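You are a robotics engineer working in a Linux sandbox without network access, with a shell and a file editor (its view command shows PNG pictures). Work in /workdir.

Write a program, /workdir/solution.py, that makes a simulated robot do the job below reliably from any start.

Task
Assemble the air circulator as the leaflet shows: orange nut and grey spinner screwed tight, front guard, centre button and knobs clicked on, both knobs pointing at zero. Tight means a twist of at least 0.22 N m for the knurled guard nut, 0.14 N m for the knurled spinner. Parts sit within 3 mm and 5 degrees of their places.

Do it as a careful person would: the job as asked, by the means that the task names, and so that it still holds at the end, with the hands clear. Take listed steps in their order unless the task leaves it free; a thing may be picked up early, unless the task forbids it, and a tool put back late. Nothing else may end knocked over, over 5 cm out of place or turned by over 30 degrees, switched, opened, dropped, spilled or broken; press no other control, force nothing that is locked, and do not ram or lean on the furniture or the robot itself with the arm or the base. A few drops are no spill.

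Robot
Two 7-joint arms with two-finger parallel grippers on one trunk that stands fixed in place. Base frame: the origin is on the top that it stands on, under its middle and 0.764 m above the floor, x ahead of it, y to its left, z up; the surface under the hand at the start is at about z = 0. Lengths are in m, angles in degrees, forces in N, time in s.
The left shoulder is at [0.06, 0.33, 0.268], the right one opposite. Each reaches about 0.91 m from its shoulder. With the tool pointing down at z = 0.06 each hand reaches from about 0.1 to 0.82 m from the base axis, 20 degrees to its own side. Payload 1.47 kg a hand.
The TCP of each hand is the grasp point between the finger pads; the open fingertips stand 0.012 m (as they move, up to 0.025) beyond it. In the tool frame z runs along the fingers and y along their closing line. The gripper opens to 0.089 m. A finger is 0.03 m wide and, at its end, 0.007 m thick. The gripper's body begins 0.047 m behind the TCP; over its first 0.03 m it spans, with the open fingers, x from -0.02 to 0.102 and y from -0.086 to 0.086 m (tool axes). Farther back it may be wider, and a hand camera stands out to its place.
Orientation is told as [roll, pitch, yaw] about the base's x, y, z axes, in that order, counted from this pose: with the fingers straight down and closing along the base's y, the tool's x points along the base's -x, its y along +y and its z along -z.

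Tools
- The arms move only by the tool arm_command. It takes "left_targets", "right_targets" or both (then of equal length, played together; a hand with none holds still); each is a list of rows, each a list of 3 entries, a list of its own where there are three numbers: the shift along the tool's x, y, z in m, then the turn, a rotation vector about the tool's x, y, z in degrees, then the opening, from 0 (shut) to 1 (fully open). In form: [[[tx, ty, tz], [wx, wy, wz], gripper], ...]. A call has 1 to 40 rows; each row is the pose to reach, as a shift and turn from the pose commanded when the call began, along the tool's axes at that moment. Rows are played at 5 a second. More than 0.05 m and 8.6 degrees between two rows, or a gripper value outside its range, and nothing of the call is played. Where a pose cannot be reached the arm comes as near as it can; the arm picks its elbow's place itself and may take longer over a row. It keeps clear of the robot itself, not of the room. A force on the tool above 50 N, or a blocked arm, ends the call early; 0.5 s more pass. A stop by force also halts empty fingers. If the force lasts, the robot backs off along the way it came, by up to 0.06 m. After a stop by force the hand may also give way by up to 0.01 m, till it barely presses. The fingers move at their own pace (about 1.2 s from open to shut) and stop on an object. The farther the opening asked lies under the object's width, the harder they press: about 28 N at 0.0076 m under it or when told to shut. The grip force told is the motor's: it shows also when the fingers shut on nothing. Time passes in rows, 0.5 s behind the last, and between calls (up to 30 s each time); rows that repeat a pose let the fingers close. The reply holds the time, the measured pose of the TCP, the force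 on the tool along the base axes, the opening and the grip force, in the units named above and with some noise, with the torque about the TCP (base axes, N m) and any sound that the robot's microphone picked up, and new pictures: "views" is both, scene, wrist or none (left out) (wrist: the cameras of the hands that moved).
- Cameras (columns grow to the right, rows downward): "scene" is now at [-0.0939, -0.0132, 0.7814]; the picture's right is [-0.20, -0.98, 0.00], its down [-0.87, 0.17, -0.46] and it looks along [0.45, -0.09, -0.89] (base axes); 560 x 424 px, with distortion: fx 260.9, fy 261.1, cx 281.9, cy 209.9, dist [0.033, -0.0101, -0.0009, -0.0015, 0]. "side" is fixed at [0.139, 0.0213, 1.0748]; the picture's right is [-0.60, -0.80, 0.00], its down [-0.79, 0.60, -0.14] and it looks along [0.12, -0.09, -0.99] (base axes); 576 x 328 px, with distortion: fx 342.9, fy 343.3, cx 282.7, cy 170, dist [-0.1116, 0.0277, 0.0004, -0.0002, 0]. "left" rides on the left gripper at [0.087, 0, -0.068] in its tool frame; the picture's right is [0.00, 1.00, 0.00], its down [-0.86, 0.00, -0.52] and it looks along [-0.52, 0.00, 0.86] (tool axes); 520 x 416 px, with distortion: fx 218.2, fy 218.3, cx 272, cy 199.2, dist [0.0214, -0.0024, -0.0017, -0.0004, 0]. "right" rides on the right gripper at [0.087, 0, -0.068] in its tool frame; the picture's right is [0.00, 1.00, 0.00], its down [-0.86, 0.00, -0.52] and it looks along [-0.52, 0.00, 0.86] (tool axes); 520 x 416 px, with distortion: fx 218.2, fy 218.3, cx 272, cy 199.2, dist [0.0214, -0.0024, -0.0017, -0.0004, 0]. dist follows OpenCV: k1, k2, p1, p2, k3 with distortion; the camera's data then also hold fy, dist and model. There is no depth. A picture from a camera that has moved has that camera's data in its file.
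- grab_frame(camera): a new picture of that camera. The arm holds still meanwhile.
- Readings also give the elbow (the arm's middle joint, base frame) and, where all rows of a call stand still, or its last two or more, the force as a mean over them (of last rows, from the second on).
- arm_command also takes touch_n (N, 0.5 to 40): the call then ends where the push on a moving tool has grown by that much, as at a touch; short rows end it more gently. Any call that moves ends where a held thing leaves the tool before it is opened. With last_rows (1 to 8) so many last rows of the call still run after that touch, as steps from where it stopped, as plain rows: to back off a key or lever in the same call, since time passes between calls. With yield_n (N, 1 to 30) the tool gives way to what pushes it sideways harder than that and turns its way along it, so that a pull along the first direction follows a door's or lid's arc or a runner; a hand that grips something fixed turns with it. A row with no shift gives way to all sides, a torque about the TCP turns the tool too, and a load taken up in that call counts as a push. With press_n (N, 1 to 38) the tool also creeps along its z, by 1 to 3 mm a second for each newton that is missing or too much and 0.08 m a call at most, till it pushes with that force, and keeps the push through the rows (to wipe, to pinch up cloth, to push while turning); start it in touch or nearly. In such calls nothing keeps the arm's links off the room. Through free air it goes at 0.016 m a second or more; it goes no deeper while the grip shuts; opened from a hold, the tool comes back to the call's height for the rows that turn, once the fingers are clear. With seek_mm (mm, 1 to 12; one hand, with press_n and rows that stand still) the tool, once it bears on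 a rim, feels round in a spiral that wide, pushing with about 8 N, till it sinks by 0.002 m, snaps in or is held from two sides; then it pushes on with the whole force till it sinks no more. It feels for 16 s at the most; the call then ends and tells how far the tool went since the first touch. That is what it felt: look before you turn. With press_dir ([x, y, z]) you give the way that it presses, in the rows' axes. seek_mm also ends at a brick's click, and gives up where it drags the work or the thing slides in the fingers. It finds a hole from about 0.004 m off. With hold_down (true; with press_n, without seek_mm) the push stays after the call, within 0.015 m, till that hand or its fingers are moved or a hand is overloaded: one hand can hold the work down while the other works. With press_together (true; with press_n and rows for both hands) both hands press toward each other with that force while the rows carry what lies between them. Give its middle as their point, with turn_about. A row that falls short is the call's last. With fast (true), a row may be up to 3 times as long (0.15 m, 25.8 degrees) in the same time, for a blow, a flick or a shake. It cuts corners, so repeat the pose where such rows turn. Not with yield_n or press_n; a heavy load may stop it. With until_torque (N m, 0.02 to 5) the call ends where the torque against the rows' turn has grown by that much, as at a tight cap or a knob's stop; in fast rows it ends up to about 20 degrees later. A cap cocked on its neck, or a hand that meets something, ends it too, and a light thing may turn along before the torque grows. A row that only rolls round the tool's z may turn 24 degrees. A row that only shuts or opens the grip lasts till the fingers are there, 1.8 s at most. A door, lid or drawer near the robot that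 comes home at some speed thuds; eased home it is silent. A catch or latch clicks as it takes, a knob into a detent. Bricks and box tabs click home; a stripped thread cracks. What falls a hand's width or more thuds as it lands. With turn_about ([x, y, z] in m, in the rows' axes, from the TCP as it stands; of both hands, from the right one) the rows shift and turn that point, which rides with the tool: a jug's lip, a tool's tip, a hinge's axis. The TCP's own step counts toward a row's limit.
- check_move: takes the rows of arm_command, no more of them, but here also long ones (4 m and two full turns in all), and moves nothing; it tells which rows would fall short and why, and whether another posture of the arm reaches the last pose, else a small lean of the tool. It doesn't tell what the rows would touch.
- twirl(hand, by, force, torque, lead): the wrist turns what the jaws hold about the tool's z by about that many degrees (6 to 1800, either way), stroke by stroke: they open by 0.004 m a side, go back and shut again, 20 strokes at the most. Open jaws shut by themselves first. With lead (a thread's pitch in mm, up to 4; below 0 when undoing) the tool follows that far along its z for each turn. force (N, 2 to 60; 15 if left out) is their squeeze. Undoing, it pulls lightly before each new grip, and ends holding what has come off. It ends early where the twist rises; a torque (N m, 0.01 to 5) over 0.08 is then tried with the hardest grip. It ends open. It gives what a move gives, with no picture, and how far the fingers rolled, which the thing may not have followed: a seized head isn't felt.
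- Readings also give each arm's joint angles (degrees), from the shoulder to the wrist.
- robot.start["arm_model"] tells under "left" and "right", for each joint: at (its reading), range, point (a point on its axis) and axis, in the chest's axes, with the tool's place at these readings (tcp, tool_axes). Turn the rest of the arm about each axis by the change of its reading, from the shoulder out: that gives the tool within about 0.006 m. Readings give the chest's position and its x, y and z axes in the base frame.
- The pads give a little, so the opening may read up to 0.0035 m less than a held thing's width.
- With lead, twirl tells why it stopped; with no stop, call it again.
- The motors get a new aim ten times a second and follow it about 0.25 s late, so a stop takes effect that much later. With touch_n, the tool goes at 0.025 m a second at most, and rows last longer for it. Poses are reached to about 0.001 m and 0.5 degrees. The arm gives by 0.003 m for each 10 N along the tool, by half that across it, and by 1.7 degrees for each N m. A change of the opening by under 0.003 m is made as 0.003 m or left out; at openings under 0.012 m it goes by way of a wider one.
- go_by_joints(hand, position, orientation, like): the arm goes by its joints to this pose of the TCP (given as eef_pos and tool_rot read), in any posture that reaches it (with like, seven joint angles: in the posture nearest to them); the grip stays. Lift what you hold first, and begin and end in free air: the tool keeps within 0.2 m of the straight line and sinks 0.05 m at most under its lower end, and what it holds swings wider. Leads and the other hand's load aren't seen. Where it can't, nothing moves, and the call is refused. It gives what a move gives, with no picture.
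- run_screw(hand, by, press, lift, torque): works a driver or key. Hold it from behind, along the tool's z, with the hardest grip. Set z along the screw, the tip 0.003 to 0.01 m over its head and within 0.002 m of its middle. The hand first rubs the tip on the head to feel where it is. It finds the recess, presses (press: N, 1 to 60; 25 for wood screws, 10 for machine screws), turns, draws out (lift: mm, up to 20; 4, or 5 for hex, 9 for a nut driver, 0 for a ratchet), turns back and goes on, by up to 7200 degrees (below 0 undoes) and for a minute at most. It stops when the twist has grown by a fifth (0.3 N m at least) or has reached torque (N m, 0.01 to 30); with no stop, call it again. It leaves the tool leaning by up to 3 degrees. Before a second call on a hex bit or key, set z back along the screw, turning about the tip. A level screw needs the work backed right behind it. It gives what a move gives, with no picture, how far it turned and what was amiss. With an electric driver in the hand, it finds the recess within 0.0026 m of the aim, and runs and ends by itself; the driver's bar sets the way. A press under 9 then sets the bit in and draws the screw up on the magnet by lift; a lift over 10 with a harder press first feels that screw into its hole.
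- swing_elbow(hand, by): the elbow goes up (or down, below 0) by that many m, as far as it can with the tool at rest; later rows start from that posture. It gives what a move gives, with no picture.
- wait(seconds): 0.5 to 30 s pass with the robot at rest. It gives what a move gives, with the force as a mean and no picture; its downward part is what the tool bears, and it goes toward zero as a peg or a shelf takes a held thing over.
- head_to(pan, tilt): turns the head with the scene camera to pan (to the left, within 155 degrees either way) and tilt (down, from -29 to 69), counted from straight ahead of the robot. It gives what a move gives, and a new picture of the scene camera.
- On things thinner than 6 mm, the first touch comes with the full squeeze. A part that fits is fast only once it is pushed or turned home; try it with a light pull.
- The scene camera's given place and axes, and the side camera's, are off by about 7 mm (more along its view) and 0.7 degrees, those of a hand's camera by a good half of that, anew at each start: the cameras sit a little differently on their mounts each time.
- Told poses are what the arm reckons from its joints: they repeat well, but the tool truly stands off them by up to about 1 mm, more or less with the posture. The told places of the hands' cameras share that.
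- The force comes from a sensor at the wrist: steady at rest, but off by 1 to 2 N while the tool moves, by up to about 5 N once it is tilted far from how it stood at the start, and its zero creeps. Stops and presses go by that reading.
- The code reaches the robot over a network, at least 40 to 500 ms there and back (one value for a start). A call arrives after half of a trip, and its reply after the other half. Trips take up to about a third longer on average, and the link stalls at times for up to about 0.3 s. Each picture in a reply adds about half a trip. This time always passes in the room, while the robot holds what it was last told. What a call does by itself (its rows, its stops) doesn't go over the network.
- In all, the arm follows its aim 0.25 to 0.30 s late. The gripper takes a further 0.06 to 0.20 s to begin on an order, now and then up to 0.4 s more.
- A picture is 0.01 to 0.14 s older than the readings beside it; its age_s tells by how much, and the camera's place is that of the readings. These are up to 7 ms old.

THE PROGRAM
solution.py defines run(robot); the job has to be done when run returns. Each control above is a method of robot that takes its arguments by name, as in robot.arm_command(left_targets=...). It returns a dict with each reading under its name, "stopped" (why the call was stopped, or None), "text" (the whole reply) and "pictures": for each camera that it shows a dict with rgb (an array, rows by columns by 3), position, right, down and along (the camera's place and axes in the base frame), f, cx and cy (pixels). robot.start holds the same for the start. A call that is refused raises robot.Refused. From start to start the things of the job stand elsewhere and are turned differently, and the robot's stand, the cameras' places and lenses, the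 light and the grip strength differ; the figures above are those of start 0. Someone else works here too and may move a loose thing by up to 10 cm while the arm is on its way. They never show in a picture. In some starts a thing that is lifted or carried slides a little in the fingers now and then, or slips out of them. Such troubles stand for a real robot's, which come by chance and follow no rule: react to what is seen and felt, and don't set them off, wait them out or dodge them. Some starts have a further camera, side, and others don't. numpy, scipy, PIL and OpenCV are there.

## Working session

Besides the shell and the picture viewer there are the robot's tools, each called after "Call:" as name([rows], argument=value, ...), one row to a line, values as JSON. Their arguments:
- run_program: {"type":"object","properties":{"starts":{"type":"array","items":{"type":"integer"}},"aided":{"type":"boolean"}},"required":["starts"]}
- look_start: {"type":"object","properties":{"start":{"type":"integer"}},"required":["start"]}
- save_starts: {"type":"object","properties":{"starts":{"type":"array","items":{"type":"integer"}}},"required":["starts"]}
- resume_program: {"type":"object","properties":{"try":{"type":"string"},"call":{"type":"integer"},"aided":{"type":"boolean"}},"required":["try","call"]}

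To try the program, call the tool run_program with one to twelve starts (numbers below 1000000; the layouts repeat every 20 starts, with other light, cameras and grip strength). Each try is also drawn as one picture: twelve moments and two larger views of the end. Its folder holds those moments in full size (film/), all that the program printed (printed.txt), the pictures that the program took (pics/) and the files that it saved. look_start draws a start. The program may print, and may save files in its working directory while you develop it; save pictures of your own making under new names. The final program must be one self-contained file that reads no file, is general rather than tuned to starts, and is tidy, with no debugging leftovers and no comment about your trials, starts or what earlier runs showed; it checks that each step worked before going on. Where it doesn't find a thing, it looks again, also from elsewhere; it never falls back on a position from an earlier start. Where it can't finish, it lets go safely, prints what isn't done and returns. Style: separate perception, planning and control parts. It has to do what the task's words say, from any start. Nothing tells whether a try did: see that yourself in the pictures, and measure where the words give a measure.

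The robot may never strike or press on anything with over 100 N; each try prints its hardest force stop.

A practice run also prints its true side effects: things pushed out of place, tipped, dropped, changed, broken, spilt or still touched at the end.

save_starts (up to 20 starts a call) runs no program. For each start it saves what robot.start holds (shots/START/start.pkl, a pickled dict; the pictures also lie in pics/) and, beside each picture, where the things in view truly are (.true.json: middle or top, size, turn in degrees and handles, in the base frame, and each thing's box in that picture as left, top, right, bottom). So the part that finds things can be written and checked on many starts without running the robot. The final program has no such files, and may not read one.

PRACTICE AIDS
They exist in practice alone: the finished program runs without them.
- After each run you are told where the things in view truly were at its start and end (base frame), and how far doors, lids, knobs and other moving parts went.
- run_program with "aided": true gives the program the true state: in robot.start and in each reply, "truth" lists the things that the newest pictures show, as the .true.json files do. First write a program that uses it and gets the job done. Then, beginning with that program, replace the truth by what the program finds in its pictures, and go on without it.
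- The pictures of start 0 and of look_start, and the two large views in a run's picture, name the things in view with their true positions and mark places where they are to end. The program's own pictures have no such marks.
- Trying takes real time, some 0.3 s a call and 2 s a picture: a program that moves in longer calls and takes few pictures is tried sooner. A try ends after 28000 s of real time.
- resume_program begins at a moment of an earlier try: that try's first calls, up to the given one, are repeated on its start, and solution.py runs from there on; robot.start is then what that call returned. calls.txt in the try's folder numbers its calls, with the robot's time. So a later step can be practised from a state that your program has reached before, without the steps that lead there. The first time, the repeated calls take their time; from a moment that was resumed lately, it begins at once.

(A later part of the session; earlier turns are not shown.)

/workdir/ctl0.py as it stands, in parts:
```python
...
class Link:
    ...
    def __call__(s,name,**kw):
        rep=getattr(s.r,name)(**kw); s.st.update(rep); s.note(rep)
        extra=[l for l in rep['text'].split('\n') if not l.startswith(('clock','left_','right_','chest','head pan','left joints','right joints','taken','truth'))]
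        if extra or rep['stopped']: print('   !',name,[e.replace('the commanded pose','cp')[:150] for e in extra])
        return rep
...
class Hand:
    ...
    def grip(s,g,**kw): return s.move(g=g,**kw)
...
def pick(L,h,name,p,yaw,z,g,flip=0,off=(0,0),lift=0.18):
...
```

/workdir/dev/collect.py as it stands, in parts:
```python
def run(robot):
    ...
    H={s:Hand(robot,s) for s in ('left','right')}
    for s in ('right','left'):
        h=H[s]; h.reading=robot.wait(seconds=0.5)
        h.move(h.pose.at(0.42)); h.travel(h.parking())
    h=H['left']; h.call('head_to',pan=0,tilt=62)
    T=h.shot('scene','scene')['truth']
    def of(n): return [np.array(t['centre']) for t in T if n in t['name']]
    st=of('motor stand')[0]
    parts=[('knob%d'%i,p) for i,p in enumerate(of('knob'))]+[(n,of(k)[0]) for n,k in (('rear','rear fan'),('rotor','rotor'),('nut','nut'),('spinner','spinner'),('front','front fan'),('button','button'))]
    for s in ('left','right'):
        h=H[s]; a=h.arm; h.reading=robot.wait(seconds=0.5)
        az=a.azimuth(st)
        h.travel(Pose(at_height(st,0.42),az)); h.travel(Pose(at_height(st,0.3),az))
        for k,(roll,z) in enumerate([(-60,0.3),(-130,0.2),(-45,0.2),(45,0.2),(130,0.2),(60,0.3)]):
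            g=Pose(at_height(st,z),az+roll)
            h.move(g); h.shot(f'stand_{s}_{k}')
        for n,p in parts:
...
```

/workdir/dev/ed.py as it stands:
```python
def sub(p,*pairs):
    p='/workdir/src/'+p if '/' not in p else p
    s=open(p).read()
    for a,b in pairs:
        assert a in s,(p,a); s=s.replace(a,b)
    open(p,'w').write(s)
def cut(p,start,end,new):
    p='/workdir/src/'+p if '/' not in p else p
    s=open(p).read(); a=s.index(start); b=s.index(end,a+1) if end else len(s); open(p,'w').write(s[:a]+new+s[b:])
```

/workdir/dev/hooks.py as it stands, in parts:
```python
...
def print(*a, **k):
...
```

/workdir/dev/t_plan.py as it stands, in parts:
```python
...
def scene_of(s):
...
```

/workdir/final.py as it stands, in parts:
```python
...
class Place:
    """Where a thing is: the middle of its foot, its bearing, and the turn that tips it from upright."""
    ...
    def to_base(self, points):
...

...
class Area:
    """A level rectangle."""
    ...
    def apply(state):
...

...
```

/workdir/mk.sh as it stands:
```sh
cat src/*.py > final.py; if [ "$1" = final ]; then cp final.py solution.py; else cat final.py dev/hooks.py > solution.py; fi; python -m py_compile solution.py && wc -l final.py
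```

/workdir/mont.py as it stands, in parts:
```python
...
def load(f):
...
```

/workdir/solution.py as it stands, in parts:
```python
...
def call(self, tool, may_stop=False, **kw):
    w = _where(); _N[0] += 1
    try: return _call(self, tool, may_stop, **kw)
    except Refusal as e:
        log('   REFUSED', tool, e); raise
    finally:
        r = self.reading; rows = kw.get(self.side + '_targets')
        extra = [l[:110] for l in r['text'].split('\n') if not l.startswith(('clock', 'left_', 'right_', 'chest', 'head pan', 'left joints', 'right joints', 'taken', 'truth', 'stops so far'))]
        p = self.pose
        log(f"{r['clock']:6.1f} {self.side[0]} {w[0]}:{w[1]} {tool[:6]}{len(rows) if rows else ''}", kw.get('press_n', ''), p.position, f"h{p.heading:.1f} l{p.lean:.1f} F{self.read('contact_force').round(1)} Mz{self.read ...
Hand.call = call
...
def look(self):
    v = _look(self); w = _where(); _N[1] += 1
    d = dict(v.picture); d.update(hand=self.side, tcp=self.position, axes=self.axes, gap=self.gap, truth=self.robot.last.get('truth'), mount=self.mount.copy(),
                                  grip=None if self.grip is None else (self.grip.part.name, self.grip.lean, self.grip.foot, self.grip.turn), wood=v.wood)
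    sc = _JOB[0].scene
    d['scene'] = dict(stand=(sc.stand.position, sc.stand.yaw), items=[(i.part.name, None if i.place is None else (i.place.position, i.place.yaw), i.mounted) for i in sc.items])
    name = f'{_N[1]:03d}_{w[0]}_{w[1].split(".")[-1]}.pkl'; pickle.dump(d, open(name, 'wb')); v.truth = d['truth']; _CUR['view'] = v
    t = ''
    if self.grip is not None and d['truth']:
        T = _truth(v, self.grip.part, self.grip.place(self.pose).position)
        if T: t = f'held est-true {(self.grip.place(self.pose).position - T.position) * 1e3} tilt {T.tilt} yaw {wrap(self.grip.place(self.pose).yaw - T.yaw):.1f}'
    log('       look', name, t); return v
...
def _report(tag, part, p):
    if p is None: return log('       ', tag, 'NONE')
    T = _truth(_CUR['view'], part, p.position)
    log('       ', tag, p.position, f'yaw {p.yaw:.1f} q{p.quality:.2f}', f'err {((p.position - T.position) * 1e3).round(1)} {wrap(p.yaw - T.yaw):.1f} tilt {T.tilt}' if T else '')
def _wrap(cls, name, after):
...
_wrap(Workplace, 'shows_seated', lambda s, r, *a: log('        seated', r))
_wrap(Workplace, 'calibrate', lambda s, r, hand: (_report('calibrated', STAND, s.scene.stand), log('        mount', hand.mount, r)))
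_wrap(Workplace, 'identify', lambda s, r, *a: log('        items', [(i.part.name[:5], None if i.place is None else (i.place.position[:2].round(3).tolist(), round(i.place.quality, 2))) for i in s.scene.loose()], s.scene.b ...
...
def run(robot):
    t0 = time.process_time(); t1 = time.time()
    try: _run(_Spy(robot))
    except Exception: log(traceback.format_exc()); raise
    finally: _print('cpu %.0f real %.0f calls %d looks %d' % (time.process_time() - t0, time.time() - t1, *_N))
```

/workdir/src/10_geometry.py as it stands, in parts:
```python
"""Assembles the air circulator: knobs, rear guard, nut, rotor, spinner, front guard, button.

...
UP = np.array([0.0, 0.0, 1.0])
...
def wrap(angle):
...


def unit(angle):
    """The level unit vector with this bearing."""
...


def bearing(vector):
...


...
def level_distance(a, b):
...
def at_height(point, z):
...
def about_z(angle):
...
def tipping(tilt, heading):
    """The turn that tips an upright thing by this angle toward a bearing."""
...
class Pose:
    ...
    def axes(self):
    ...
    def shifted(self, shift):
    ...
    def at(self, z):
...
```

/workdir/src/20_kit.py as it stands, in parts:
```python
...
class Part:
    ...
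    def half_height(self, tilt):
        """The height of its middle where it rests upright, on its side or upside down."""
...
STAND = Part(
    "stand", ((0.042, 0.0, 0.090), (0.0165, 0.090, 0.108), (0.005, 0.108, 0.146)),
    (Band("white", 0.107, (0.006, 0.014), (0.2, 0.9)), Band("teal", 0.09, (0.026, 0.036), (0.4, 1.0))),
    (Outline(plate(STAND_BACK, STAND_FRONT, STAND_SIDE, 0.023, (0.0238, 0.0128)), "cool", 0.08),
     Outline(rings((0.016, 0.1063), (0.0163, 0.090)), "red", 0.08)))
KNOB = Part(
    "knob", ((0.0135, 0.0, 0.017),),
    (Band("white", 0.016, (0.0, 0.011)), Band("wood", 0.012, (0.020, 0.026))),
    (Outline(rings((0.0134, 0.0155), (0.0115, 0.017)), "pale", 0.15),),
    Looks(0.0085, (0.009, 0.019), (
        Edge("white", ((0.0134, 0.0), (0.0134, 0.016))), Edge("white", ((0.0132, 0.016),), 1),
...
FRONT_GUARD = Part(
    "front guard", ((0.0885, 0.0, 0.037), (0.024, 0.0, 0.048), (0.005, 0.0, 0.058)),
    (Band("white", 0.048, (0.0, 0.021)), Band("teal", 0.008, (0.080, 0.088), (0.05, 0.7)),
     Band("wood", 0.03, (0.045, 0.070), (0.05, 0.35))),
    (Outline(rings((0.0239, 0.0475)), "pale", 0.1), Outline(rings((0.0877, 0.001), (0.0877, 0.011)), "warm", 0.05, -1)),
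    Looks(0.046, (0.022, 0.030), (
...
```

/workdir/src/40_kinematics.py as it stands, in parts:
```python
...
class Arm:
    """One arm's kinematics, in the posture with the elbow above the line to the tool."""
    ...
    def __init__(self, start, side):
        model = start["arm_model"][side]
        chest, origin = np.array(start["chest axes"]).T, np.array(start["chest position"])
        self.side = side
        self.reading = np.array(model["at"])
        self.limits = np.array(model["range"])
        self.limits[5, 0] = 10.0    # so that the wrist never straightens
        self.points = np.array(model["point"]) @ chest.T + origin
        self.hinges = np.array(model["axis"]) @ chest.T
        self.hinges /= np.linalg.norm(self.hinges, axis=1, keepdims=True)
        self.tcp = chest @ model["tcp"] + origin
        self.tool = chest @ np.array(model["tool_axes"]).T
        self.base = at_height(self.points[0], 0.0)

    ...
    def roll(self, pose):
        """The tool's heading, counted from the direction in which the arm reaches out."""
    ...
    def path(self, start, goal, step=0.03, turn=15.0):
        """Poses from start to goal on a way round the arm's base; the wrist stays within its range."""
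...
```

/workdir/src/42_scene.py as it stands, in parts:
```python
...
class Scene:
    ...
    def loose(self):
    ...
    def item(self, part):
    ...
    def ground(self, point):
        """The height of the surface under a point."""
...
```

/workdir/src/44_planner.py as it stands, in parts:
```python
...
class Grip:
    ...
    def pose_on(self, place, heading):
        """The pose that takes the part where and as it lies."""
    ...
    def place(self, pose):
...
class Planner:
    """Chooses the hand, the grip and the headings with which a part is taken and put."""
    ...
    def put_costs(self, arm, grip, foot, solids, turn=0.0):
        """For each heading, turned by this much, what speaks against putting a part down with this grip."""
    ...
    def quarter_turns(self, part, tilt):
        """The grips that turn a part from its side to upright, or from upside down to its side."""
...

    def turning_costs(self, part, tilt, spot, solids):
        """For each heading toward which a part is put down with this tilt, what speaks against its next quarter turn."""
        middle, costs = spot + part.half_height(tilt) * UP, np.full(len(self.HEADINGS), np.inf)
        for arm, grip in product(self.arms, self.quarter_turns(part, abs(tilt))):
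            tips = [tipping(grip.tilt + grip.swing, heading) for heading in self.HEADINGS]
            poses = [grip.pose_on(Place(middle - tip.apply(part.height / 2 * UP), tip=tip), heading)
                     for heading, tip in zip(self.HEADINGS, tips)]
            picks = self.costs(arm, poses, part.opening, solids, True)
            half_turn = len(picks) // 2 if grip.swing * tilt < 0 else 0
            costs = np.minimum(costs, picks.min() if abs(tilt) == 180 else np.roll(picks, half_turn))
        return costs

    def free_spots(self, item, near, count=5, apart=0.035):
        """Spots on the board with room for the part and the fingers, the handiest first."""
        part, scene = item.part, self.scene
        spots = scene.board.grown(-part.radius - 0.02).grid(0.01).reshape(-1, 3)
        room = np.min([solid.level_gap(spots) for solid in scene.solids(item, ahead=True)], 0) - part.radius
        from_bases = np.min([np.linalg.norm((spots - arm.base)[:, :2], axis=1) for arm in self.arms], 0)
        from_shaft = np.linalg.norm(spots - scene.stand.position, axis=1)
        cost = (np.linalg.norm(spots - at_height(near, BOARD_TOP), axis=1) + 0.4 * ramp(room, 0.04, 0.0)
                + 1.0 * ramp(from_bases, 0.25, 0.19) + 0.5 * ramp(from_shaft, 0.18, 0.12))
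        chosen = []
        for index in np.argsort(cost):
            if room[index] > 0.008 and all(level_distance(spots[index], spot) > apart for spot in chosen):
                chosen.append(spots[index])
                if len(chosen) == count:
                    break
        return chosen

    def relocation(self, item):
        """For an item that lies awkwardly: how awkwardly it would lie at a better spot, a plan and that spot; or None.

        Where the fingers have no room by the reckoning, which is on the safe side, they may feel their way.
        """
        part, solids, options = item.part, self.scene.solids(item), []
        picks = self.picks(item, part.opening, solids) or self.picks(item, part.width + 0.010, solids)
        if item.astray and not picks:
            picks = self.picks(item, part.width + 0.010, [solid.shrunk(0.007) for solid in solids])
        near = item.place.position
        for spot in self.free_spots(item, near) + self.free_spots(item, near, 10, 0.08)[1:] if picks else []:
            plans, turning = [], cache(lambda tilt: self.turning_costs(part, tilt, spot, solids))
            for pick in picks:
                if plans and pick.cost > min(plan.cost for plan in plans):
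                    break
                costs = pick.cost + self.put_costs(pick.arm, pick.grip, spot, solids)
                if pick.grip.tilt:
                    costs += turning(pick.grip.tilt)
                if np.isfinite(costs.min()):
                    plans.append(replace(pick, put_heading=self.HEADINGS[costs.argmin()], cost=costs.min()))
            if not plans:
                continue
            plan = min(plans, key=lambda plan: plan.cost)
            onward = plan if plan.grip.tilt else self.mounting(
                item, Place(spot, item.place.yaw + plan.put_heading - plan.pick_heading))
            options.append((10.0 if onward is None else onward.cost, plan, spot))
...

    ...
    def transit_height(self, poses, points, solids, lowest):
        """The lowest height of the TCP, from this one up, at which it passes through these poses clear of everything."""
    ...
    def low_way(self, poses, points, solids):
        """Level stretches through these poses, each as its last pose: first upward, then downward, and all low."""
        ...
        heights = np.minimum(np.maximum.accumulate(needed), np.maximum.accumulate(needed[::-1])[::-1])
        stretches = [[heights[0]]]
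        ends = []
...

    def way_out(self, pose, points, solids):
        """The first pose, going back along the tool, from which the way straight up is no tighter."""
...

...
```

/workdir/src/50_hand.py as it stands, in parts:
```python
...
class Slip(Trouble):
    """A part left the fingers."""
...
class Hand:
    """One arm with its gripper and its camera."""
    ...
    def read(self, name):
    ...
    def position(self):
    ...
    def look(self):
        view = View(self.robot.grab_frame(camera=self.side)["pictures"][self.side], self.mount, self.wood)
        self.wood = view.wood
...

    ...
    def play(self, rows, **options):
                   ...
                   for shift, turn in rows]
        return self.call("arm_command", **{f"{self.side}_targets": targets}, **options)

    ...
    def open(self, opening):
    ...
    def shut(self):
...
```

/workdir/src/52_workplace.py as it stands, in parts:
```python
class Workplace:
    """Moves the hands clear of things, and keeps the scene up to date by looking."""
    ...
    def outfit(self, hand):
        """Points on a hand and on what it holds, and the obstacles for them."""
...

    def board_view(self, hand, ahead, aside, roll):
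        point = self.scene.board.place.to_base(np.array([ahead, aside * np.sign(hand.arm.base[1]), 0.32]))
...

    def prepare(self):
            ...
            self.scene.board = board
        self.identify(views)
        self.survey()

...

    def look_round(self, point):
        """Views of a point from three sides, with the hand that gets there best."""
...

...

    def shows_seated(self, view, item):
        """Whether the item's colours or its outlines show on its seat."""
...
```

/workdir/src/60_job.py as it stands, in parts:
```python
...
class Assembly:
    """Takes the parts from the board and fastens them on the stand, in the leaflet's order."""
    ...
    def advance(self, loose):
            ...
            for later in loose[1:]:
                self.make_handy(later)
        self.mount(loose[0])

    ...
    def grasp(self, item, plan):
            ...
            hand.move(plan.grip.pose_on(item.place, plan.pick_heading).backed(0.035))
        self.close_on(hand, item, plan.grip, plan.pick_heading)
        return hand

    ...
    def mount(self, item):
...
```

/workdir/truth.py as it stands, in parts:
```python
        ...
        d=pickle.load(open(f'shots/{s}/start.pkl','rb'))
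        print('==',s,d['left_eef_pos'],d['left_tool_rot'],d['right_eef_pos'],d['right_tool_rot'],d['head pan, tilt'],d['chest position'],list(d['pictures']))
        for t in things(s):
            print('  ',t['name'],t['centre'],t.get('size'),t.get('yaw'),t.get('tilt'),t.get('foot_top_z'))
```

```bash
cd /workdir; cat dev/t_plan.py | head -20; export OMP_NUM_THREADS=1; (timeout 500 python dev/t_plan2.py 1 16 > /tmp/p1.txt &  timeout 500 python dev/t_plan2.py 2 16 > /tmp/p2.txt; wait); cut -c1-260 /tmp/p1.txt /tmp/p2.txt
```

```text
exec(open('dev/lib.py').read())
from truth import things
def scene_of(s):
    T=things(s); sc=Scene(); g=lambda k:[t for t in T if k in t['name']]
    b=(g('kit board') or [dict(centre=np.array(g('motor')[0]['centre'])+[0.023,0,0],yaw=-90)])[0]; sc.board=Area(Place(at_height(b['centre'],BOARD_TOP),b['yaw']+90),np.array([0.17,0.38]))
    t=g('motor')[0]; sc.stand=Place(at_height(np.array(t['centre'])+0.038*unit(t['yaw']+90),BOARD_TOP),t['yaw']+90)
    kn=sorted(g('knob'),key=lambda t:-t['centre'][1])
    nominal={'knob':(-.09,-.29),'front guard':(.065,-.27),'centre button':(-.09,-.2),'spinner':(-.085,-.125),'guard nut':(.01,-.125)}
    for i,it in enumerate(sc.items):
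        c=kn[i:i+1] if i<2 else g(KEY[it.part.name])
        it.place=Place(at_height(c[0]['centre'],BOARD_TOP),c[0]['yaw']+90) if c else Place(sc.board.place.to_base(np.r_[nominal[it.part.name],0]))
    return sc
def fmt(p,it,goal):
    a=p.arm; return f"{it.part.name[:3]}:{a.side[0]}{p.grip.lean:+.0f}/{a.roll(p.grip.pose(it.place.position,p.pick_heading)):.0f},{a.roll(p.grip.pose(goal,p.put_heading)):.0f}/{p.cost:.1f}".replace('+0','')
if __name__=='__main__':
  for s in map(int,sys.argv[1:]) if len(sys.argv)>1 else range(20):
    st=pickle.load(open(f'shots/{s}/start.pkl','rb')); sc=scene_of(s); P=Planner([Arm(st,'left'),Arm(st,'right')],sc); out=[]; t0=time.time()
    def prepare(it):
        for k in range(2):
            p=P.mounting(it)
9 spinner t180 at [148. 189.] | r -57>33 t-90 c7.5 low 2.0,2.0 d0.07 | l 33>-57 t0 c0.6 low 2.0,2.0 d0.39 11s
18 centre  t90 at [ 70. 207.] | l 26>26 t-90 c17.7 low 2.5,2.5 d0.31 | r 33>-57 t0 c0.2 low 2.0,2.0 d0.15 9s
1 knob t180 at [-120.   35.] | r -57>33 t-90 c0.9 low 2.0,2.0 d0.15 | l 33>-57 t0 c2.9 low 2.0,2.0 d0.05 4s
2 centre  t90 at [   0. -118.] | l 26>26 t-90 c17.9 low 2.5,2.5 d0.09 | l 33>-57 t0 c1.1 low 2.0,2.0 d0.01 8s
9 spinner t90 at [ 63. 101.] | l 19>19 t-90 c18.8 low 5.5,5.5 d0.30 | l 33>-57 t0 c1.0 low 2.0,2.0 d0.09 11s
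19 spinner t90 at [141.  58.] | l 0>0 t-90 c16.8 low 5.5,5.5 d0.34 | r 33>-57 t0 c4.5 low 2.0,2.0 d0.04 9s
15 centre  t90 at [-27. 174.] | r 33>-57 t0 c0.6 low 2.0,2.0 d0.01 2s
16 centre  t180 at [122. 164.] | l -57>33 t-90 c3.8 low 2.0,2.0 d0.10 | r 33>-57 t0 c0.3 low 2.0,2.0 d0.08 10s
1 centre  t180 at [ 75. 197.] | r 33>-57 t90 c4.6 low 2.0,2.0 d0.11 | l 33>-57 t0 c2.0 low 2.0,2.0 d0.43 11s
16 spinner t90 at [ 144. -172.] | r 33>-57 t0 c1.5 low 2.0,2.0 d0.40 7s
6 spinner t180 at [119.   5.] | r 33>-57 t90 c1.4 low 2.0,2.0 d0.23 | r 33>-57 t0 c0.3 low 2.0,2.0 d0.01 13s
12 spinner t180 at [ 26. 117.] | l 26>26 t180 c17.7 low 5.5,5.5 d0.29 | l 0>0 t180 c15.0 low 5.5,5.5 d0.00 | l 0>0 t180 c15.0 low 5.5,5.5 d0.00 | l 0>0 t180 c15.0 low 5.5,5.5 d0.00 | l 0>0 t180 c15.0 low 5.5,5.5 d0.00 36s
16 centre  t90 at [142. 197.] | r 0>0 t-90 c21.3 low 2.5,2.5 d0.24 | r 33>-57 t0 c4.8 low 2.0,2.0 d0.20 10s
9 centre  t90 at [  5. 188.] | l 0>0 t-90 c15.7 low 2.5,2.5 d0.37 | l 33>-57 t0 c1.0 low 2.0,2.0 d0.01 6s
17 spinner t90 at [115. 185.] | l 0>0 t90 c16.7 low 5.5,5.5 d0.19 | r 33>-57 t0 c2.6 low 2.0,2.0 d0.02 11s
7 knob t180 at [-83.  60.] | r -57>33 t-90 c0.9 low 2.0,2.0 d0.18 | l 33>-57 t0 c2.9 low 2.0,2.0 d0.05 5s
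16 spinner t90 at [  48. -114.] | r -35>-35 t-90 c20.1 low 5.5,5.5 d0.37 | r 33>-57 t0 c2.1 low 2.0,2.0 d0.04 6s
1 centre  t180 at [97. 35.] | l -57>33 t-90 c1.9 low 2.0,2.0 d0.22 | l 0>0 t90 c15.1 low 2.5,2.5 d0.32 | l 33>-57 t0 c0.2 low 2.0,2.0 d0.04 20s
4 centre  t180 at [100. 138.] | r -57>33 t-90 c1.6 low 2.0,2.0 d0.35 | l 33>-57 t0 c0.1 low 2.0,2.0 d0.03 11s
8 centre  t90 at [175. -57.] | l 33>-57 t0 c4.0 low 2.0,2.0 d0.13 6s
7 spinner t180 at [-61.  84.] | r 33>-57 t90 c2.1 low 2.0,2.0 d0.10 | l 0>0 t90 c15.1 low 5.5,5.5 d0.06 | r 33>-57 t0 c3.5 low 2.0,2.0 d0.04 11s
10 centre  t180 at [112. -61.] | r 13>13 t180 c18.0 low 2.5,2.5 d0.23 | r 0>0 t180 c15.0 low 2.5,2.5 d0.36 | r 33>-57 t90 c0.2 low 2.0,2.0 d0.14 | r 33>-57 t0 c0.3 low 2.0,2.0 d0.01 26s
11 centre  t180 at [70. 54.] | l -57>33 t-90 c4.1 low 2.0,2.0 d0.15 | r 33>-57 t0 c0.4 low 2.0,2.0 d0.04 12s
4 spinner t180 at [-138. -176.] | l 0>0 t180 c15.2 low 5.5,5.5 d0.06 | l 0>0 t180 c15.0 low 5.5,5.5 d0.02 | l 0>0 t180 c15.0 low 5.5,5.5 d0.00 | l 0>0 t180 c15.0 low 5.5,5.5 d0.00 | l 0>0 t180 c15.0 low 5.5,5.5 d0.00 36s
11 spinner t90 at [ 114. -135.] | l -13>-13 t90 c20.2 low 5.5,5.5 d0.35 | r 33>-57 t0 c0.2 low 2.0,2.0 d0.08 8s
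8 spinner t180 at [-86. 174.] | r 33>-57 t90 c0.2 low 2.0,2.0 d0.04 | r 33>-57 t0 c0.2 low 2.0,2.0 d0.01 3s
1 spinner t180 at [85. 21.] | r -57>33 t-90 c6.0 low 2.0,2.0 d0.18 | l 0>0 t90 c15.5 low 5.5,5.5 d0.39 | l 33>-57 t0 c2.4 low 2.0,2.0 d0.05 19s
14 spinner t180 at [49. 92.] | r 26>26 t180 c18.3 low 5.5,5.5 d0.15 | r 33>-57 t90 c0.3 low 2.0,2.0 d0.04 | r 33>-57 t0 c0.7 low 2.0,2.0 d0.03 13s
15 centre  t180 at [-152.   -3.] | l -0>0 t180 c16.4 low 2.5,2.5 d0.13 | r 33>-57 t90 c3.1 low 2.0,2.0 d0.20 | r 33>-57 t0 c2.4 low 2.0,2.0 d0.01 12s
12 spinner t180 at [ 35. 241.] | l 0>0 t180 c15.0 low 5.5,5.5 d0.40 | l 0>0 t180 c15.0 low 5.5,5.5 d0.00 | l 0>0 t180 c15.0 low 5.5,5.5 d0.00 | l 0>0 t180 c15.0 low 5.5,5.5 d0.00 | l 0>0 t180 c15.0 low 5.5,5.5 d0.00 37s
19 spinner t180 at [84. 31.] | l -57>33 t-90 c3.9 low 2.0,2.0 d0.17 | l 0>0 t90 c15.5 low 5.5,5.5 d0.39 | l 33>-57 t0 c0.5 low 2.0,2.0 d0.03 19s
19 spinner t90 at [-95. -82.] | r 0>0 t90 c17.8 low 5.5,5.5 d0.09 | r 33>-57 t0 c1.0 low 2.0,2.0 d0.37 16s
```

```bash
cd /workdir; cat > /tmp/dbg.py <<'E'
import sys; sys.argv=sys.argv[:1]
src=open('dev/t_plan.py').read().split("if __name__")[0]; exec(src)
def lying(part,xy,tilt,b,sc):
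    tip=tipping(tilt,b); mid=at_height(xy,sc.ground(at_height(xy,0))+part.half_height(tilt))
    return Place(mid-tip.apply(part.height/2*UP),tip=tip)
for s,loc in ((12,(0.026,0.117)),(4,(-0.138,-0.176))):
    st=pickle.load(open(f'shots/{s}/start.pkl','rb')); sc=scene_of(s); P=Planner([Arm(st,'left'),Arm(st,'right')],sc)
    it=sc.items[5]
    for j in sc.items[:5]: j.mounted=True
    it.place=lying(it.part,sc.stand.to_base(np.r_[loc,0]),180,0,sc); it.astray=True
    print(s,sc.board.place.position,sc.board.place.yaw,sc.stand.position,[ (i.part.name,i.place.position) for i in sc.loose()])
    c,p,spot=P.relocation(it); it.place=lying(it.part,spot,180,0,sc); print(spot)
    solids=sc.solids(it)
    picks=P.picks(it,it.part.opening,solids); print([(p.arm.side,p.grip.lean,p.grip.swing,round(p.cost,1)) for p in picks])
    for sp in P.free_spots(it, spot) + P.free_spots(it, spot, 10, 0.08)[1:]:
        r=[]
        for pk in picks:
            if pk.grip.swing:
                a=P.put_costs(pk.arm,pk.grip,sp,solids); b=P.turning_costs(it.part,pk.grip.tilt,sp,solids); r.append((np.isfinite(a).sum(),np.isfinite(b).sum(),np.isfinite(a+b).sum()))
        print('  ',sp,np.array(r).tolist())
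E
OMP_NUM_THREADS=1 python /tmp/dbg.py
```

```text
12 [0.29 0.07 0.01] 0.0 [0.31 0.07 0.01] [('spinner', array([0.34, 0.19, 0.03])), ('front guard', array([ 0.36, -0.2 ,  0.01])), ('centre button', array([ 0.2 , -0.13,  0.01]))]
[ 0.18 -0.05  0.01]
[('left', -57.0, np.float64(90.0), np.float64(0.0)), ('right', -57.0, np.float64(90.0), np.float64(0.3)), ('left', 0.0, 0.0, np.float64(15.0)), ('right', 0.0, 0.0, np.float64(15.0)), ('left', 0.0, 0.0, np.float64(15.5)), ('left', 0.0, 0.0, np.float64(15.5)), ('right', 0.0, 0.0, np.float64(15.5)), ('right', 0.0, 0.0, np.float64(15.5))]
   [ 0.18 -0.05  0.01] [[0, 12, 0], [0, 12, 0]]
   [ 0.16 -0.08  0.01] [[0, 14, 0], [0, 14, 0]]
   [ 0.26 -0.1   0.01] [[4, 2, 0], [0, 2, 0]]
   [ 0.16 -0.02  0.01] [[0, 12, 0], [0, 12, 0]]
   [ 0.21 -0.07  0.01] [[0, 6, 0], [0, 6, 0]]
   [ 0.26 -0.1   0.01] [[4, 2, 0], [0, 2, 0]]
   [ 0.42 -0.06  0.01] [[0, 0, 0], [0, 0, 0]]
   [0.3  0.26 0.01] [[0, 8, 0], [0, 8, 0]]
   [0.39 0.24 0.01] [[0, 7, 0], [4, 7, 0]]
   [0.31 0.34 0.01] [[0, 5, 0], [0, 5, 0]]
   [0.39 0.32 0.01] [[0, 5, 0], [5, 5, 0]]
   [0.3  0.42 0.01] [[0, 8, 0], [0, 8, 0]]
   [0.38 0.4  0.01] [[0, 7, 0], [4, 7, 0]]
   [ 0.33 -0.06  0.01] [[0, 0, 0], [0, 0, 0]]
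4 [0.3  0.08 0.01] 0.0 [0.31 0.08 0.01] [('spinner', array([ 0.17, -0.09,  0.03])), ('front guard', array([ 0.36, -0.19,  0.01])), ('centre button', array([ 0.21, -0.12,  0.01]))]
[ 0.2  -0.04  0.01]
[('left', -57.0, np.float64(90.0), np.float64(0.0)), ('right', -57.0, np.float64(90.0), np.float64(0.4)), ('left', 0.0, 0.0, np.float64(15.0)), ('right', 0.0, 0.0, np.float64(15.0)), ('left', 0.0, 0.0, np.float64(15.5)), ('right', 0.0, 0.0, np.float64(15.5)), ('left', 0.0, 0.0, np.float64(15.6)), ('right', 0.0, 0.0, np.float64(15.8))]
   [ 0.18 -0.04  0.01] [[0, 14, 0], [0, 14, 0]]
   [ 0.16 -0.07  0.01] [[0, 14, 0], [0, 14, 0]]
   [ 0.26 -0.09  0.01] [[3, 4, 0], [0, 4, 0]]
   [ 0.22 -0.04  0.01] [[0, 10, 0], [0, 10, 0]]
   [ 0.16 -0.01  0.01] [[0, 14, 0], [0, 14, 0]]
   [ 0.26 -0.09  0.01] [[3, 4, 0], [0, 4, 0]]
   [ 0.42 -0.06  0.01] [[0, 0, 0], [0, 0, 0]]
   [0.31 0.27 0.01] [[0, 8, 0], [0, 8, 0]]
   [0.39 0.25 0.01] [[0, 7, 0], [4, 7, 0]]
   [0.31 0.35 0.01] [[0, 4, 0], [0, 4, 0]]
   [0.39 0.33 0.01] [[0, 6, 0], [5, 6, 0]]
   [0.29 0.43 0.01] [[0, 7, 0], [0, 7, 0]]
   [0.37 0.41 0.01] [[0, 8, 0], [4, 8, 0]]
   [ 0.24 -0.17  0.01] [[0, 3, 0], [0, 3, 0]]
```

```bash
cd /workdir; cat > /tmp/e.py <<'E'
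exec(open('dev/ed.py').read())
sub('44_planner.py',("""                    costs += turning(pick.grip.tilt)
""","""                    costs += np.minimum(turning(pick.grip.tilt), 8.0 if pick.grip.swing else np.inf)
"""))
cut('44_planner.py',"        stretches = [[heights[0]]]","    def way_out","""        stretches = []
        for pose, z in zip(poses[1:], heights):
            if not stretches or np.ptp([z] + [passed.position[2] for passed in stretches[-1]]) > 0.02:
                stretches.append([])
            stretches[-1].append(pose.at(z))
        return [stretch[-1].at(max(pose.position[2] for pose in stretch)) for stretch in stretches]

""")
E
python /tmp/e.py; export OMP_NUM_THREADS=1; (timeout 560 python dev/t_plan2.py 1 30 > /tmp/p1.txt &  timeout 560 python dev/t_plan2.py 2 30 > /tmp/p2.txt; wait); cat /tmp/p1.txt /tmp/p2.txt | sed -E 's/ low [0-9.,-]+//g' | awk -F'|' '{n[NF-1]++; if (NF>4 || /NONE/) print} END {for (k in n) print k, n[k]}'
```

```text
16 centre  t180 at [122. 164.] | r 33>-57 t90 c8.6 d0.09 | r 0>0 t-90 c15.4 d0.22 | l 0>0 t90 c15.0 d0.04 | r 33>-57 t0 c1.0 d0.21 18s
1 spinner t180 at [72. 80.] | l 26>26 t180 c18.7 d0.29 | l 33>-57 t90 c9.0 d0.09 | r 0>0 t90 c16.3 d0.10 | l 33>-57 t0 c5.1 d0.10 18s
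13 centre  t90 at [  72. -215.] | r 0>0 t-90 c19.5 d0.04 | r 0>0 t90 c15.3 d0.15 | r 0>0 t90 c15.0 d0.03 | r 0>0 t90 c15.0 d0.05 | r 0>0 t90 c15.0 d0.00 21s
13 centre  t90 at [  -5. -198.] | r 0>0 t90 c15.0 d0.08 | r 0>0 t90 c15.0 d0.05 | r 0>0 t90 c15.0 d0.01 | r 0>0 t90 c15.0 d0.00 | r 0>0 t90 c15.0 d0.00 19s
1 7
2 24
3 25
4 2
5 2
```

```bash
cd /workdir; cat > /tmp/e.py <<'E'
exec(open('dev/ed.py').read())
cut('44_planner.py',"    def turning_costs","    def free_spots",'''    def strokes(self, part, tilt, spots, solids):
        """The arms and grips that can put a part with this tilt on one of these spots, a quarter nearer to upright."""
        return [(arm, grip) for arm, grip in product(self.arms, self.quarter_turns(part, abs(tilt)))
                if any(np.isfinite(self.put_costs(arm, grip, spot, solids)).any() for spot in spots)]

    def turning_costs(self, strokes, tilt, spot, solids):
        """For each heading toward which a part is put down with this tilt, what speaks against its next quarter turn."""
        costs = np.full(len(self.HEADINGS), np.inf)
        for arm, grip in strokes:
            part, tips = grip.part, [tipping(grip.tilt + grip.swing, heading) for heading in self.HEADINGS]
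            feet = [spot + part.half_height(tilt) * UP - tip.apply(part.height / 2 * UP) for tip in tips]
            poses = [grip.pose_on(Place(foot, tip=tip), heading) for foot, tip, heading in zip(feet, tips, self.HEADINGS)]
            picks = self.costs(arm, poses, part.opening, solids, True)
            half_turn = len(picks) // 2 if grip.swing * tilt < 0 else 0
            costs = np.minimum(costs, picks.min() if abs(tilt) == 180 else np.roll(picks, half_turn))
        return costs

''')
sub('44_planner.py',("""        near = item.place.position
        for spot in self.free_spots(item, near) + self.free_spots(item, near, 10, 0.08)[1:] if picks else []:
            plans, turning = [], cache(lambda tilt: self.turning_costs(part, tilt, spot, solids))
""","""        spots = self.free_spots(item, item.place.position) + self.free_spots(item, item.place.position, 10, 0.08)[1:]
        strokes = cache(lambda tilt: self.strokes(part, tilt, spots, solids))
        for spot in spots:
            plans, turning = [], cache(lambda tilt: self.turning_costs(strokes(abs(tilt)), tilt, spot, solids))
"""),("self.quarter_turns(part, abs(tilt)))\n                if any","self.quarter_turns(part, tilt))\n                if any"))
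E
python /tmp/e.py; export OMP_NUM_THREADS=1; (timeout 560 python dev/t_plan2.py 1 30 > /tmp/p1.txt &  timeout 560 python dev/t_plan2.py 2 30 > /tmp/p2.txt; wait); cat /tmp/p1.txt /tmp/p2.txt | sed -E 's/ low [0-9.,-]+//g' | awk -F'|' '{n[NF-1]++; if (NF>4 || /NONE/) print} END {for (k in n) print k, n[k]}'
```

```text
1 spinner t180 at [72. 80.] | l 26>26 t180 c19.0 d0.29 | l 33>-57 t90 c9.0 d0.09 | r 0>0 t90 c16.3 d0.10 | l 33>-57 t0 c5.1 d0.10 19s
1 7
2 29
3 23
4 1
```

```bash
cd /workdir; df -h . | tail -1; du -sh runs; ls runs | wc -l; ls runs/049_start114 | head -5; ls runs/049_start114/pics | head -3; grep -n "slip\|left the tool" runs/049_*/log.txt | cut -c1-220 | head -30
```

```text
/dev/vda        252G  5.5G   76G   7% /
3.9G	runs
92
001_-_calibrate.pkl
002_-_calibrate.pkl
003_-_calibrate.pkl
004_-_calibrate.pkl
005_-_calibrate.pkl
000_left.json
000_left.png
000_right.json
runs/049_start102/log.txt:591:1180.6 r front:mount.lift arm_co3  [ 0.3504 -0.2022  0.0863] h20.0 l-0.1 F[-0.9 -0.6 -0.1] Mz0.0 g0.0097 q3 1 stopped in row 1 (right hand): the held thing left the tool; the commanded pose 
runs/049_start102/log.txt:592:>>> Trying again: the front guard slipped out of the fingers.
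runs/049_start104/log.txt:469: 820.5 l rotor:mount.lift arm_co3  [0.2141 0.2469 0.0728] h-20.0 l19.0 F[-0.2  0.5  0.1] Mz0.01 g0.0 q3 2 stopped in row 1 (left hand): the held thing left the tool; the commanded pose is no
runs/049_start104/log.txt:470:>>> Trying again: the rotor slipped out of the fingers.
runs/049_start104/log.txt:619:1123.0 r front:mount.lift arm_co3  [ 0.3587 -0.1876  0.1421] h30.1 l-0.2 F[-0.7 -0.2 -0.5] Mz-0.01 g0.0325 q3 1 stopped in row 3 (right hand): the held thing left the tool; the commanded pos
runs/049_start104/log.txt:620:>>> Trying again: the front guard slipped out of the fingers.
runs/049_start104/log.txt:768:1300.6 r front:mount.inspect_stand.travel go_by_  [0.3111 0.0827 0.28  ] h30.4 l-0.1 F[-0.8  0.4 -0.4] Mz0.0 g0.0216 q3 15 stopped (right hand): the held thing left the tool; the commanded p
runs/049_start104/log.txt:769:>>> Trying again: the front guard slipped out of the fingers.
runs/049_start107/log.txt:103: 130.7 l knob:mount.travel go_by_  [0.2526 0.0754 0.1048] h19.3 l12.9 F[0.1 0.2 0.4] Mz0.01 g0.0 q3 2 stopped (left hand): the held thing left the tool; the commanded pose is now the measure
runs/049_start107/log.txt:104:>>> Trying again: the knob slipped out of the fingers.
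runs/049_start109/log.txt:932:1625.8 r front:free.put_down.travel go_by_  [ 0.3516 -0.1184  0.261 ] h2.6 l-0.3 F[ 0.1  0.5 -0.1] Mz0.0 g0.0207 q3 1 heard: thud stopped (right hand): the held thing left the tool; the comm
runs/049_start109/log.txt:933:>>> Trying again: the front guard slipped out of the fingers.
runs/049_start114/log.txt:286: 351.0 r spinner:put_down.travel go_by_  [ 0.3885 -0.157   0.1005] h60.0 l6.7 F[ 0.  -0.4 -0.4] Mz-0.01 g0.0 q3 -7 stopped (right hand): the held thing left the tool; the commanded pose is n
runs/049_start114/log.txt:287:>>> Trying again: the spinner slipped out of the fingers.
runs/049_start116/log.txt:625:1056.5 r front:mount.lift arm_co3  [ 0.347  -0.4972  0.1427] h-30.1 l0.0 F[0.  0.4 0. ] Mz-0.02 g0.0282 q3 -1 stopped in row 3 (right hand): the held thing left the tool; the commanded pose 
runs/049_start116/log.txt:626:>>> Trying again: the front guard slipped out of the fingers.
runs/049_start116/log.txt:764:1203.9 r front:mount.travel go_by_  [ 0.3097 -0.2304  0.2617] h20.1 l-0.3 F[-0.1  0.2  0.3] Mz-0.01 g0.023 q3 1 stopped (right hand): the held thing left the tool; the commanded pose is now 
runs/049_start116/log.txt:765:>>> Trying again: the front guard slipped out of the fingers.
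runs/049_start120/log.txt:680:1317.5 r front:free.put_down.travel go_by_  [ 0.356  -0.2925  0.2606] h-23.1 l-0.1 F[-0.1  0.2 -0.3] Mz0.0 g0.0196 q3 1 heard: thud stopped (right hand): the held thing left the tool; the co
runs/049_start120/log.txt:681:>>> Trying again: the front guard slipped out of the fingers.
runs/049_start120/log.txt:853:1562.1 r front:free.put_down.travel go_by_  [ 0.3478 -0.3524  0.2513] h-11.0 l-0.1 F[ 0.   0.3 -0.4] Mz-0.01 g0.0108 q3 -0 heard: thud stopped (right hand): the held thing left the tool; the
runs/049_start120/log.txt:854:>>> Trying again: the front guard slipped out of the fingers.
runs/049_start123/log.txt:347: 670.7 l rotor:mount.travel go_by_  [0.4488 0.13   0.2305] h-29.9 l0.1 F[ 0.2 -0.1 -0.4] Mz-0.02 g0.0048 q3 0 stopped (left hand): the held thing left the tool; the commanded pose is now the
runs/049_start123/log.txt:348:>>> Trying again: the rotor slipped out of the fingers.
runs/049_start123/log.txt:525: 953.5 l spinner:mount.lift arm_co3  [ 0.2576 -0.089   0.1111] h-59.9 l0.2 F[ 0.6 -0.2 -0.8] Mz-0.02 g0.0 q3 20 stopped in row 3 (left hand): the held thing left the tool; the commanded pose
runs/049_start123/log.txt:526:>>> Trying again: the spinner slipped out of the fingers.
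runs/049_start123/log.txt:829:1473.3 l spinner:free.put_down.travel arm_co7  [ 0.2776 -0.0498  0.108 ] h-60.0 l-0.3 F[ 1.   0.1 -0.9] Mz-0.01 g0.0 q3 9 heard: thud stopped in row 5 (left hand): the held thing left the to
runs/049_start123/log.txt:830:>>> Trying again: the spinner slipped out of the fingers.
runs/049_start125/log.txt:559: 957.9 r front:mount.lift arm_co1  [ 0.39   -0.2251  0.0837] h20.0 l0.1 F[-0.8 -0.9  0.2] Mz0.01 g0.0095 q3 0 stopped in row 1 (right hand): the held thing left the tool; the commanded pose 
runs/049_start125/log.txt:560:>>> Trying again: the front guard slipped out of the fingers.
```

```bash
cd /workdir; cat > dev/hooks.py <<'E'


# ---- development hooks ----
import pickle, sys, time, traceback, os
INJECT = {}
np.set_printoptions(precision=4, suppress=True, linewidth=220)
_LOG = open('log.txt', 'w'); _N = [0, 0]; _CUR = {}
def log(*a): print(*a, file=_LOG, flush=True)
_print = print
def print(*a, **k):
    _print(*a, **k)
    if 'file' not in k: log('>>>', *a)
_NAMES = set(dir(Assembly)) | {'find', 'look_round', 'shows_seated', 'calibrate', 'inspect_stand', 'locate', 'board_view', 'park', 'travel', 'feel', 'press', 'ease', 'bear_on'}
_NAMES -= {'run', 'advance'}
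def _where():
    f = sys._getframe(2); names = []; it = None
    while f:
        n = f.f_code.co_name
        if n in _NAMES: names.append(n)
        if it is None and hasattr(f.f_locals.get('item'), 'part'): it = f.f_locals['item']
        f = f.f_back
    return (it.part.name.split()[0] if it else '-'), '.'.join(names[::-1][-3:])
_call = Hand.call
def call(self, tool, may_stop=False, **kw):
    w = _where(); _N[0] += 1
    try: return _call(self, tool, may_stop, **kw)
    except Refusal as e:
        log('   REFUSED', tool, e); raise
    finally:
        r = self.reading; rows = kw.get(self.side + '_targets')
        extra = [l[:110] for l in r['text'].split('\n') if not l.startswith(('clock', 'left_', 'right_', 'chest', 'head pan', 'left joints', 'right joints', 'taken', 'truth', 'stops so far'))]
        p = self.pose
        log(f"{r['clock']:6.1f} {self.side[0]} {w[0]}:{w[1]} {tool[:6]}{len(rows) if rows else ''}", kw.get('press_n', ''), p.position, f"h{p.heading:.1f} l{p.lean:.1f} F{self.read('contact_force').round(1)} Mz{self.read('moment')[2]} g{self.gap} q3 {self.read('joint angles')[2]:.0f}", *extra)
Hand.call = call
class _Spy:
    def __init__(s, robot): s.r = robot; s.last = None; s.n = 0
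    def __getattr__(s, k):
        f = getattr(s.r, k)
        if k in ('start', 'Refused'): return f
        def g(**kw):
            s.n += 1; r = f(**kw)
            if k == 'grab_frame': s.last = r
            return r
        return g
_look = Hand.look
def look(self):
    v = _look(self); w = _where(); _N[1] += 1
    d = dict(v.picture); d.update(hand=self.side, tcp=self.position, axes=self.axes, gap=self.gap, truth=self.robot.last.get('truth'), mount=self.mount.copy(),
                                  grip=None if self.grip is None else (self.grip.part.name, self.grip.lean, self.grip.foot, self.grip.turn), wood=v.wood)
    d['state'] = _state()
    name = f'{_N[1]:03d}_{w[0]}_{w[1].split(".")[-1]}.pkl'; pickle.dump(d, open(name, 'wb')); v.truth = d['truth']; _CUR['view'] = v
    for t in v.truth or []: _CUR.setdefault('truth', {})[t['name']] = t
    t = ''
    if self.grip is not None and d['truth']:
        T = _truth(self.grip.part, self.grip.place(self.pose).position)
        if T: t = f'held est-true {(self.grip.place(self.pose).position - T[0].position) * 1e3} tilt {T[1]} yaw {wrap(self.grip.place(self.pose).yaw - T[0].yaw):.1f}'
    log('       look', name, t); return v
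Hand.look = look
def _pl(p): return None if p is None else (p.position, p.yaw, p.tip.as_quat(), p.quality)
def _state():
    job = _JOB[0]; sc = job.scene
    return dict(stand=_pl(sc.stand), board=sc.board and (_pl(sc.board.place), sc.board.half), start={k: v for k, v in _JOB[1].items() if k != 'pictures'},
                held=None if sc.held is None else sc.items.index(sc.held), working=job.place.hands.index(job.place.working),
                items=[(_pl(i.place), i.lost, i.astray, i.turns, i.mounted) for i in sc.items],
                hands=[(h.mount.copy(), h.wood, h.opening) for h in job.place.hands])
def _unpl(p): return None if p is None else Place(p[0], p[1], Rotation.from_quat(p[2]), p[3])
def _restore(sc, st):
    sc.stand = _unpl(st['stand']); sc.board = Area(_unpl(st['board'][0]), st['board'][1]); sc.held = None if st['held'] is None else sc.items[st['held']]
    for i, s in zip(sc.items, st['items']): i.place = _unpl(s[0]); i.lost, i.astray, i.turns, i.mounted = s[1:]
_KEY = {'stand': 'motor', 'knob': 'knob', 'rear guard': 'rear fan', 'guard nut': 'nut', 'rotor': 'rotor', 'spinner': 'spinner', 'front guard': 'front fan', 'centre button': 'button'}
def _truth(part, near):
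    out = []
    for t in _CUR['view'].truth or []:
        if _KEY[part.name] in t['name']:
            y = t['yaw'] + 90; c = np.array(t['centre'])
            if part.name == 'stand': c = c + 0.038 * unit(y)
            if part.name == 'rotor': c = c + about_z(y) @ [0.0031, 0.0037, 0]
            out.append((Place(at_height(c, t['foot_top_z'][0]), y), t['tilt'], np.array(t['centre'])))
    return min(out, key=lambda p: level_distance(p[0].position, near), default=None)
def _report(tag, part, p):
    if p is None: return log('       ', tag, 'NONE')
    T = _truth(part, p.position)
    log('       ', tag, p.position, f'yaw {p.yaw:.1f} q{p.quality:.2f}', f'err {((p.position - T[0].position) * 1e3).round(1)} {wrap(p.yaw - T[0].yaw):.1f} tilt {T[1]}' if T else '')
def _stray(tag, part, p):
    c = p.to_base(part.height / 2 * UP); T = _truth(part, c)
    log('       ', tag, part.name, c, f'tilt {p.tilt:.0f} toward {bearing(p.axes[:, 2]):.0f} q{p.quality:.2f}', f'err {((c - T[2]) * 1e3).round(1)} true tilt {T[1]}' if T else 'not in view')
def _wrap(cls, name, after):
    f = getattr(cls, name)
    def g(self, *a, **k):
        r = f(self, *a, **k); after(self, r, *a); return r
    g.__name__ = name; setattr(cls, name, g)
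_examine = examine
def examine(views, part, *a):
    p = _examine(views, part, *a); _stray('EXAMINE', part, p); return p
_wrap(Workplace, 'locate', lambda s, r, hand, item, *a: _report('locate', item.part, r))
_wrap(Workplace, 'inspect_stand', lambda s, r, *a: _report('stand', STAND, s.scene.stand))
_wrap(Workplace, 'find', lambda s, r, item, *a: _stray(f'FOUND lost {item.lost} astray {item.astray}', item.part, item.place))
_wrap(Workplace, 'shows_seated', lambda s, r, *a: log('        seated', r))
_wrap(Workplace, 'calibrate', lambda s, r, hand: (_report('calibrated', STAND, s.scene.stand), log('        mount', hand.mount, r)))
_wrap(Workplace, 'identify', lambda s, r, *a: log('        items', [(i.part.name[:5], None if i.place is None else (i.place.position[:2].round(3).tolist(), round(i.place.quality, 2))) for i in s.scene.loose()]))
def _plan(p): return None if p is None else f'{p.arm.side} lean {p.grip.lean} swing {p.grip.swing} tilt {p.grip.tilt} open {p.opening:.3f} pick {p.pick_heading:.0f} put {p.put_heading:.0f} cost {p.cost:.1f}'
_wrap(Assembly, 'make_handy', lambda s, r, item: log('        PLAN', item.part.name, _plan(r)))
_wrap(Planner, 'relocation', lambda s, r, item: log('        RELOC', item.part.name, r and (round(r[0], 1), _plan(r[1]), r[2])))
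_put_on = Assembly.put_on
def put_on(self, hand, item, heading):
    if item.part in (KNOB, FRONT_GUARD): hand.look()
    return _put_on(self, hand, item, heading)
Assembly.put_on = put_on
_wrap(Assembly, 'close_on', lambda s, r, hand, *a: hand.look())
_advance = Assembly.advance
def advance(self, loose):
    n = self.place.robot.n; pickle.dump(_state(), open(f'state_{n}.pkl', 'wb')); log('        STATE', n)
    return _advance(self, loose)
Assembly.advance = advance
_travel = Workplace.travel
def travel(self, hand, goal):
    name = hand.grip and hand.grip.part.name
    if INJECT.get(name, 0) > 0 and sys._getframe(1).f_code.co_name == 'mount':
        rng = _JOB[2]; chance = INJECT[name]; INJECT[name] -= 1
        if rng.uniform() < chance:
            poses = [hand.pose] + hand.arm.path(hand.pose, goal); ends = self.planner.low_way(poses, *self.outfit(hand))
            p = poses[min(int(rng.uniform(0.2, 1.15) * len(poses)), len(poses) - 1)]
            p = p.at(self.planner.transit_height([p], *self.outfit(hand), 0.0) + rng.uniform(0, 0.04))
            p = replace(p, lean=float(np.clip(p.lean + rng.uniform(-15, 15), -26, 26))).shifted(0.015 * UP)
            _travel(self, hand, p); log('        INJECT', name)
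            grip = hand.grip; hand.open(grip.part.width + 0.01); hand.shut(); hand.dropped_at = grip.place(hand.pose)
            raise Slip(f'the {name} was dropped on purpose')
    return _travel(self, hand, goal)
Workplace.travel = travel
_JOB = []
_init = Assembly.__init__
def init(self, robot):
    if 'arm_model' in robot.start:
        _JOB.extend([self, robot.start, np.random.default_rng(int(abs(robot.start['left_eef_pos'][0]) * 1e4) + int(robot.start['pictures']['scene']['rgb'].sum()))]); return _init(self, robot)
    st = pickle.load(open('/workdir/dev/state.pkl', 'rb')); now = robot.start; robot.start = st['start']
    _JOB.extend([self, st['start'], np.random.default_rng(int(time.time()))]); _init(self, robot); _restore(self.scene, st)
    self.place.working = self.place.hands[st['working']]; self.place.prepare = lambda: None
    for h, s in zip(self.place.hands, st['hands']): h.mount, h.wood, h.opening = s; h.reading = now
    robot.n = st['n']
Assembly.__init__ = init
_run = run
def run(robot):
    t0 = time.process_time(); t1 = time.time()
    try: _run(_Spy(robot))
    except Exception: log(traceback.format_exc()); raise
    finally: _print('cpu %.0f real %.0f calls %d looks %d' % (time.process_time() - t0, time.time() - t1, *_N))
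E
cat > dev/rs.py <<'E'
# usage: rs.py RUN N : prepares a resume from STATE N of that run
import sys,pickle
st=pickle.load(open(f'/workdir/runs/{sys.argv[1]}/state_{sys.argv[2]}.pkl','rb')); st['n']=int(sys.argv[2]); pickle.dump(st,open('/workdir/dev/state.pkl','wb'))
E
sh mk.sh; head -5 runs/049_start114/calls.txt; tail -2 runs/049_start114/calls.txt; cat runs/049_start114/printed.txt | tail -1
```

```text
1944 final.py
1 1.1 s arm_command
2 2.3 s go_by_joints
3 3.7 s go_by_joints
4 5.8 s go_by_joints
5 7.3 s go_by_joints
1046 1479.2 s go_by_joints
1047 1481.2 s go_by_joints
cpu 37 real 1474 calls 864 looks 182
```

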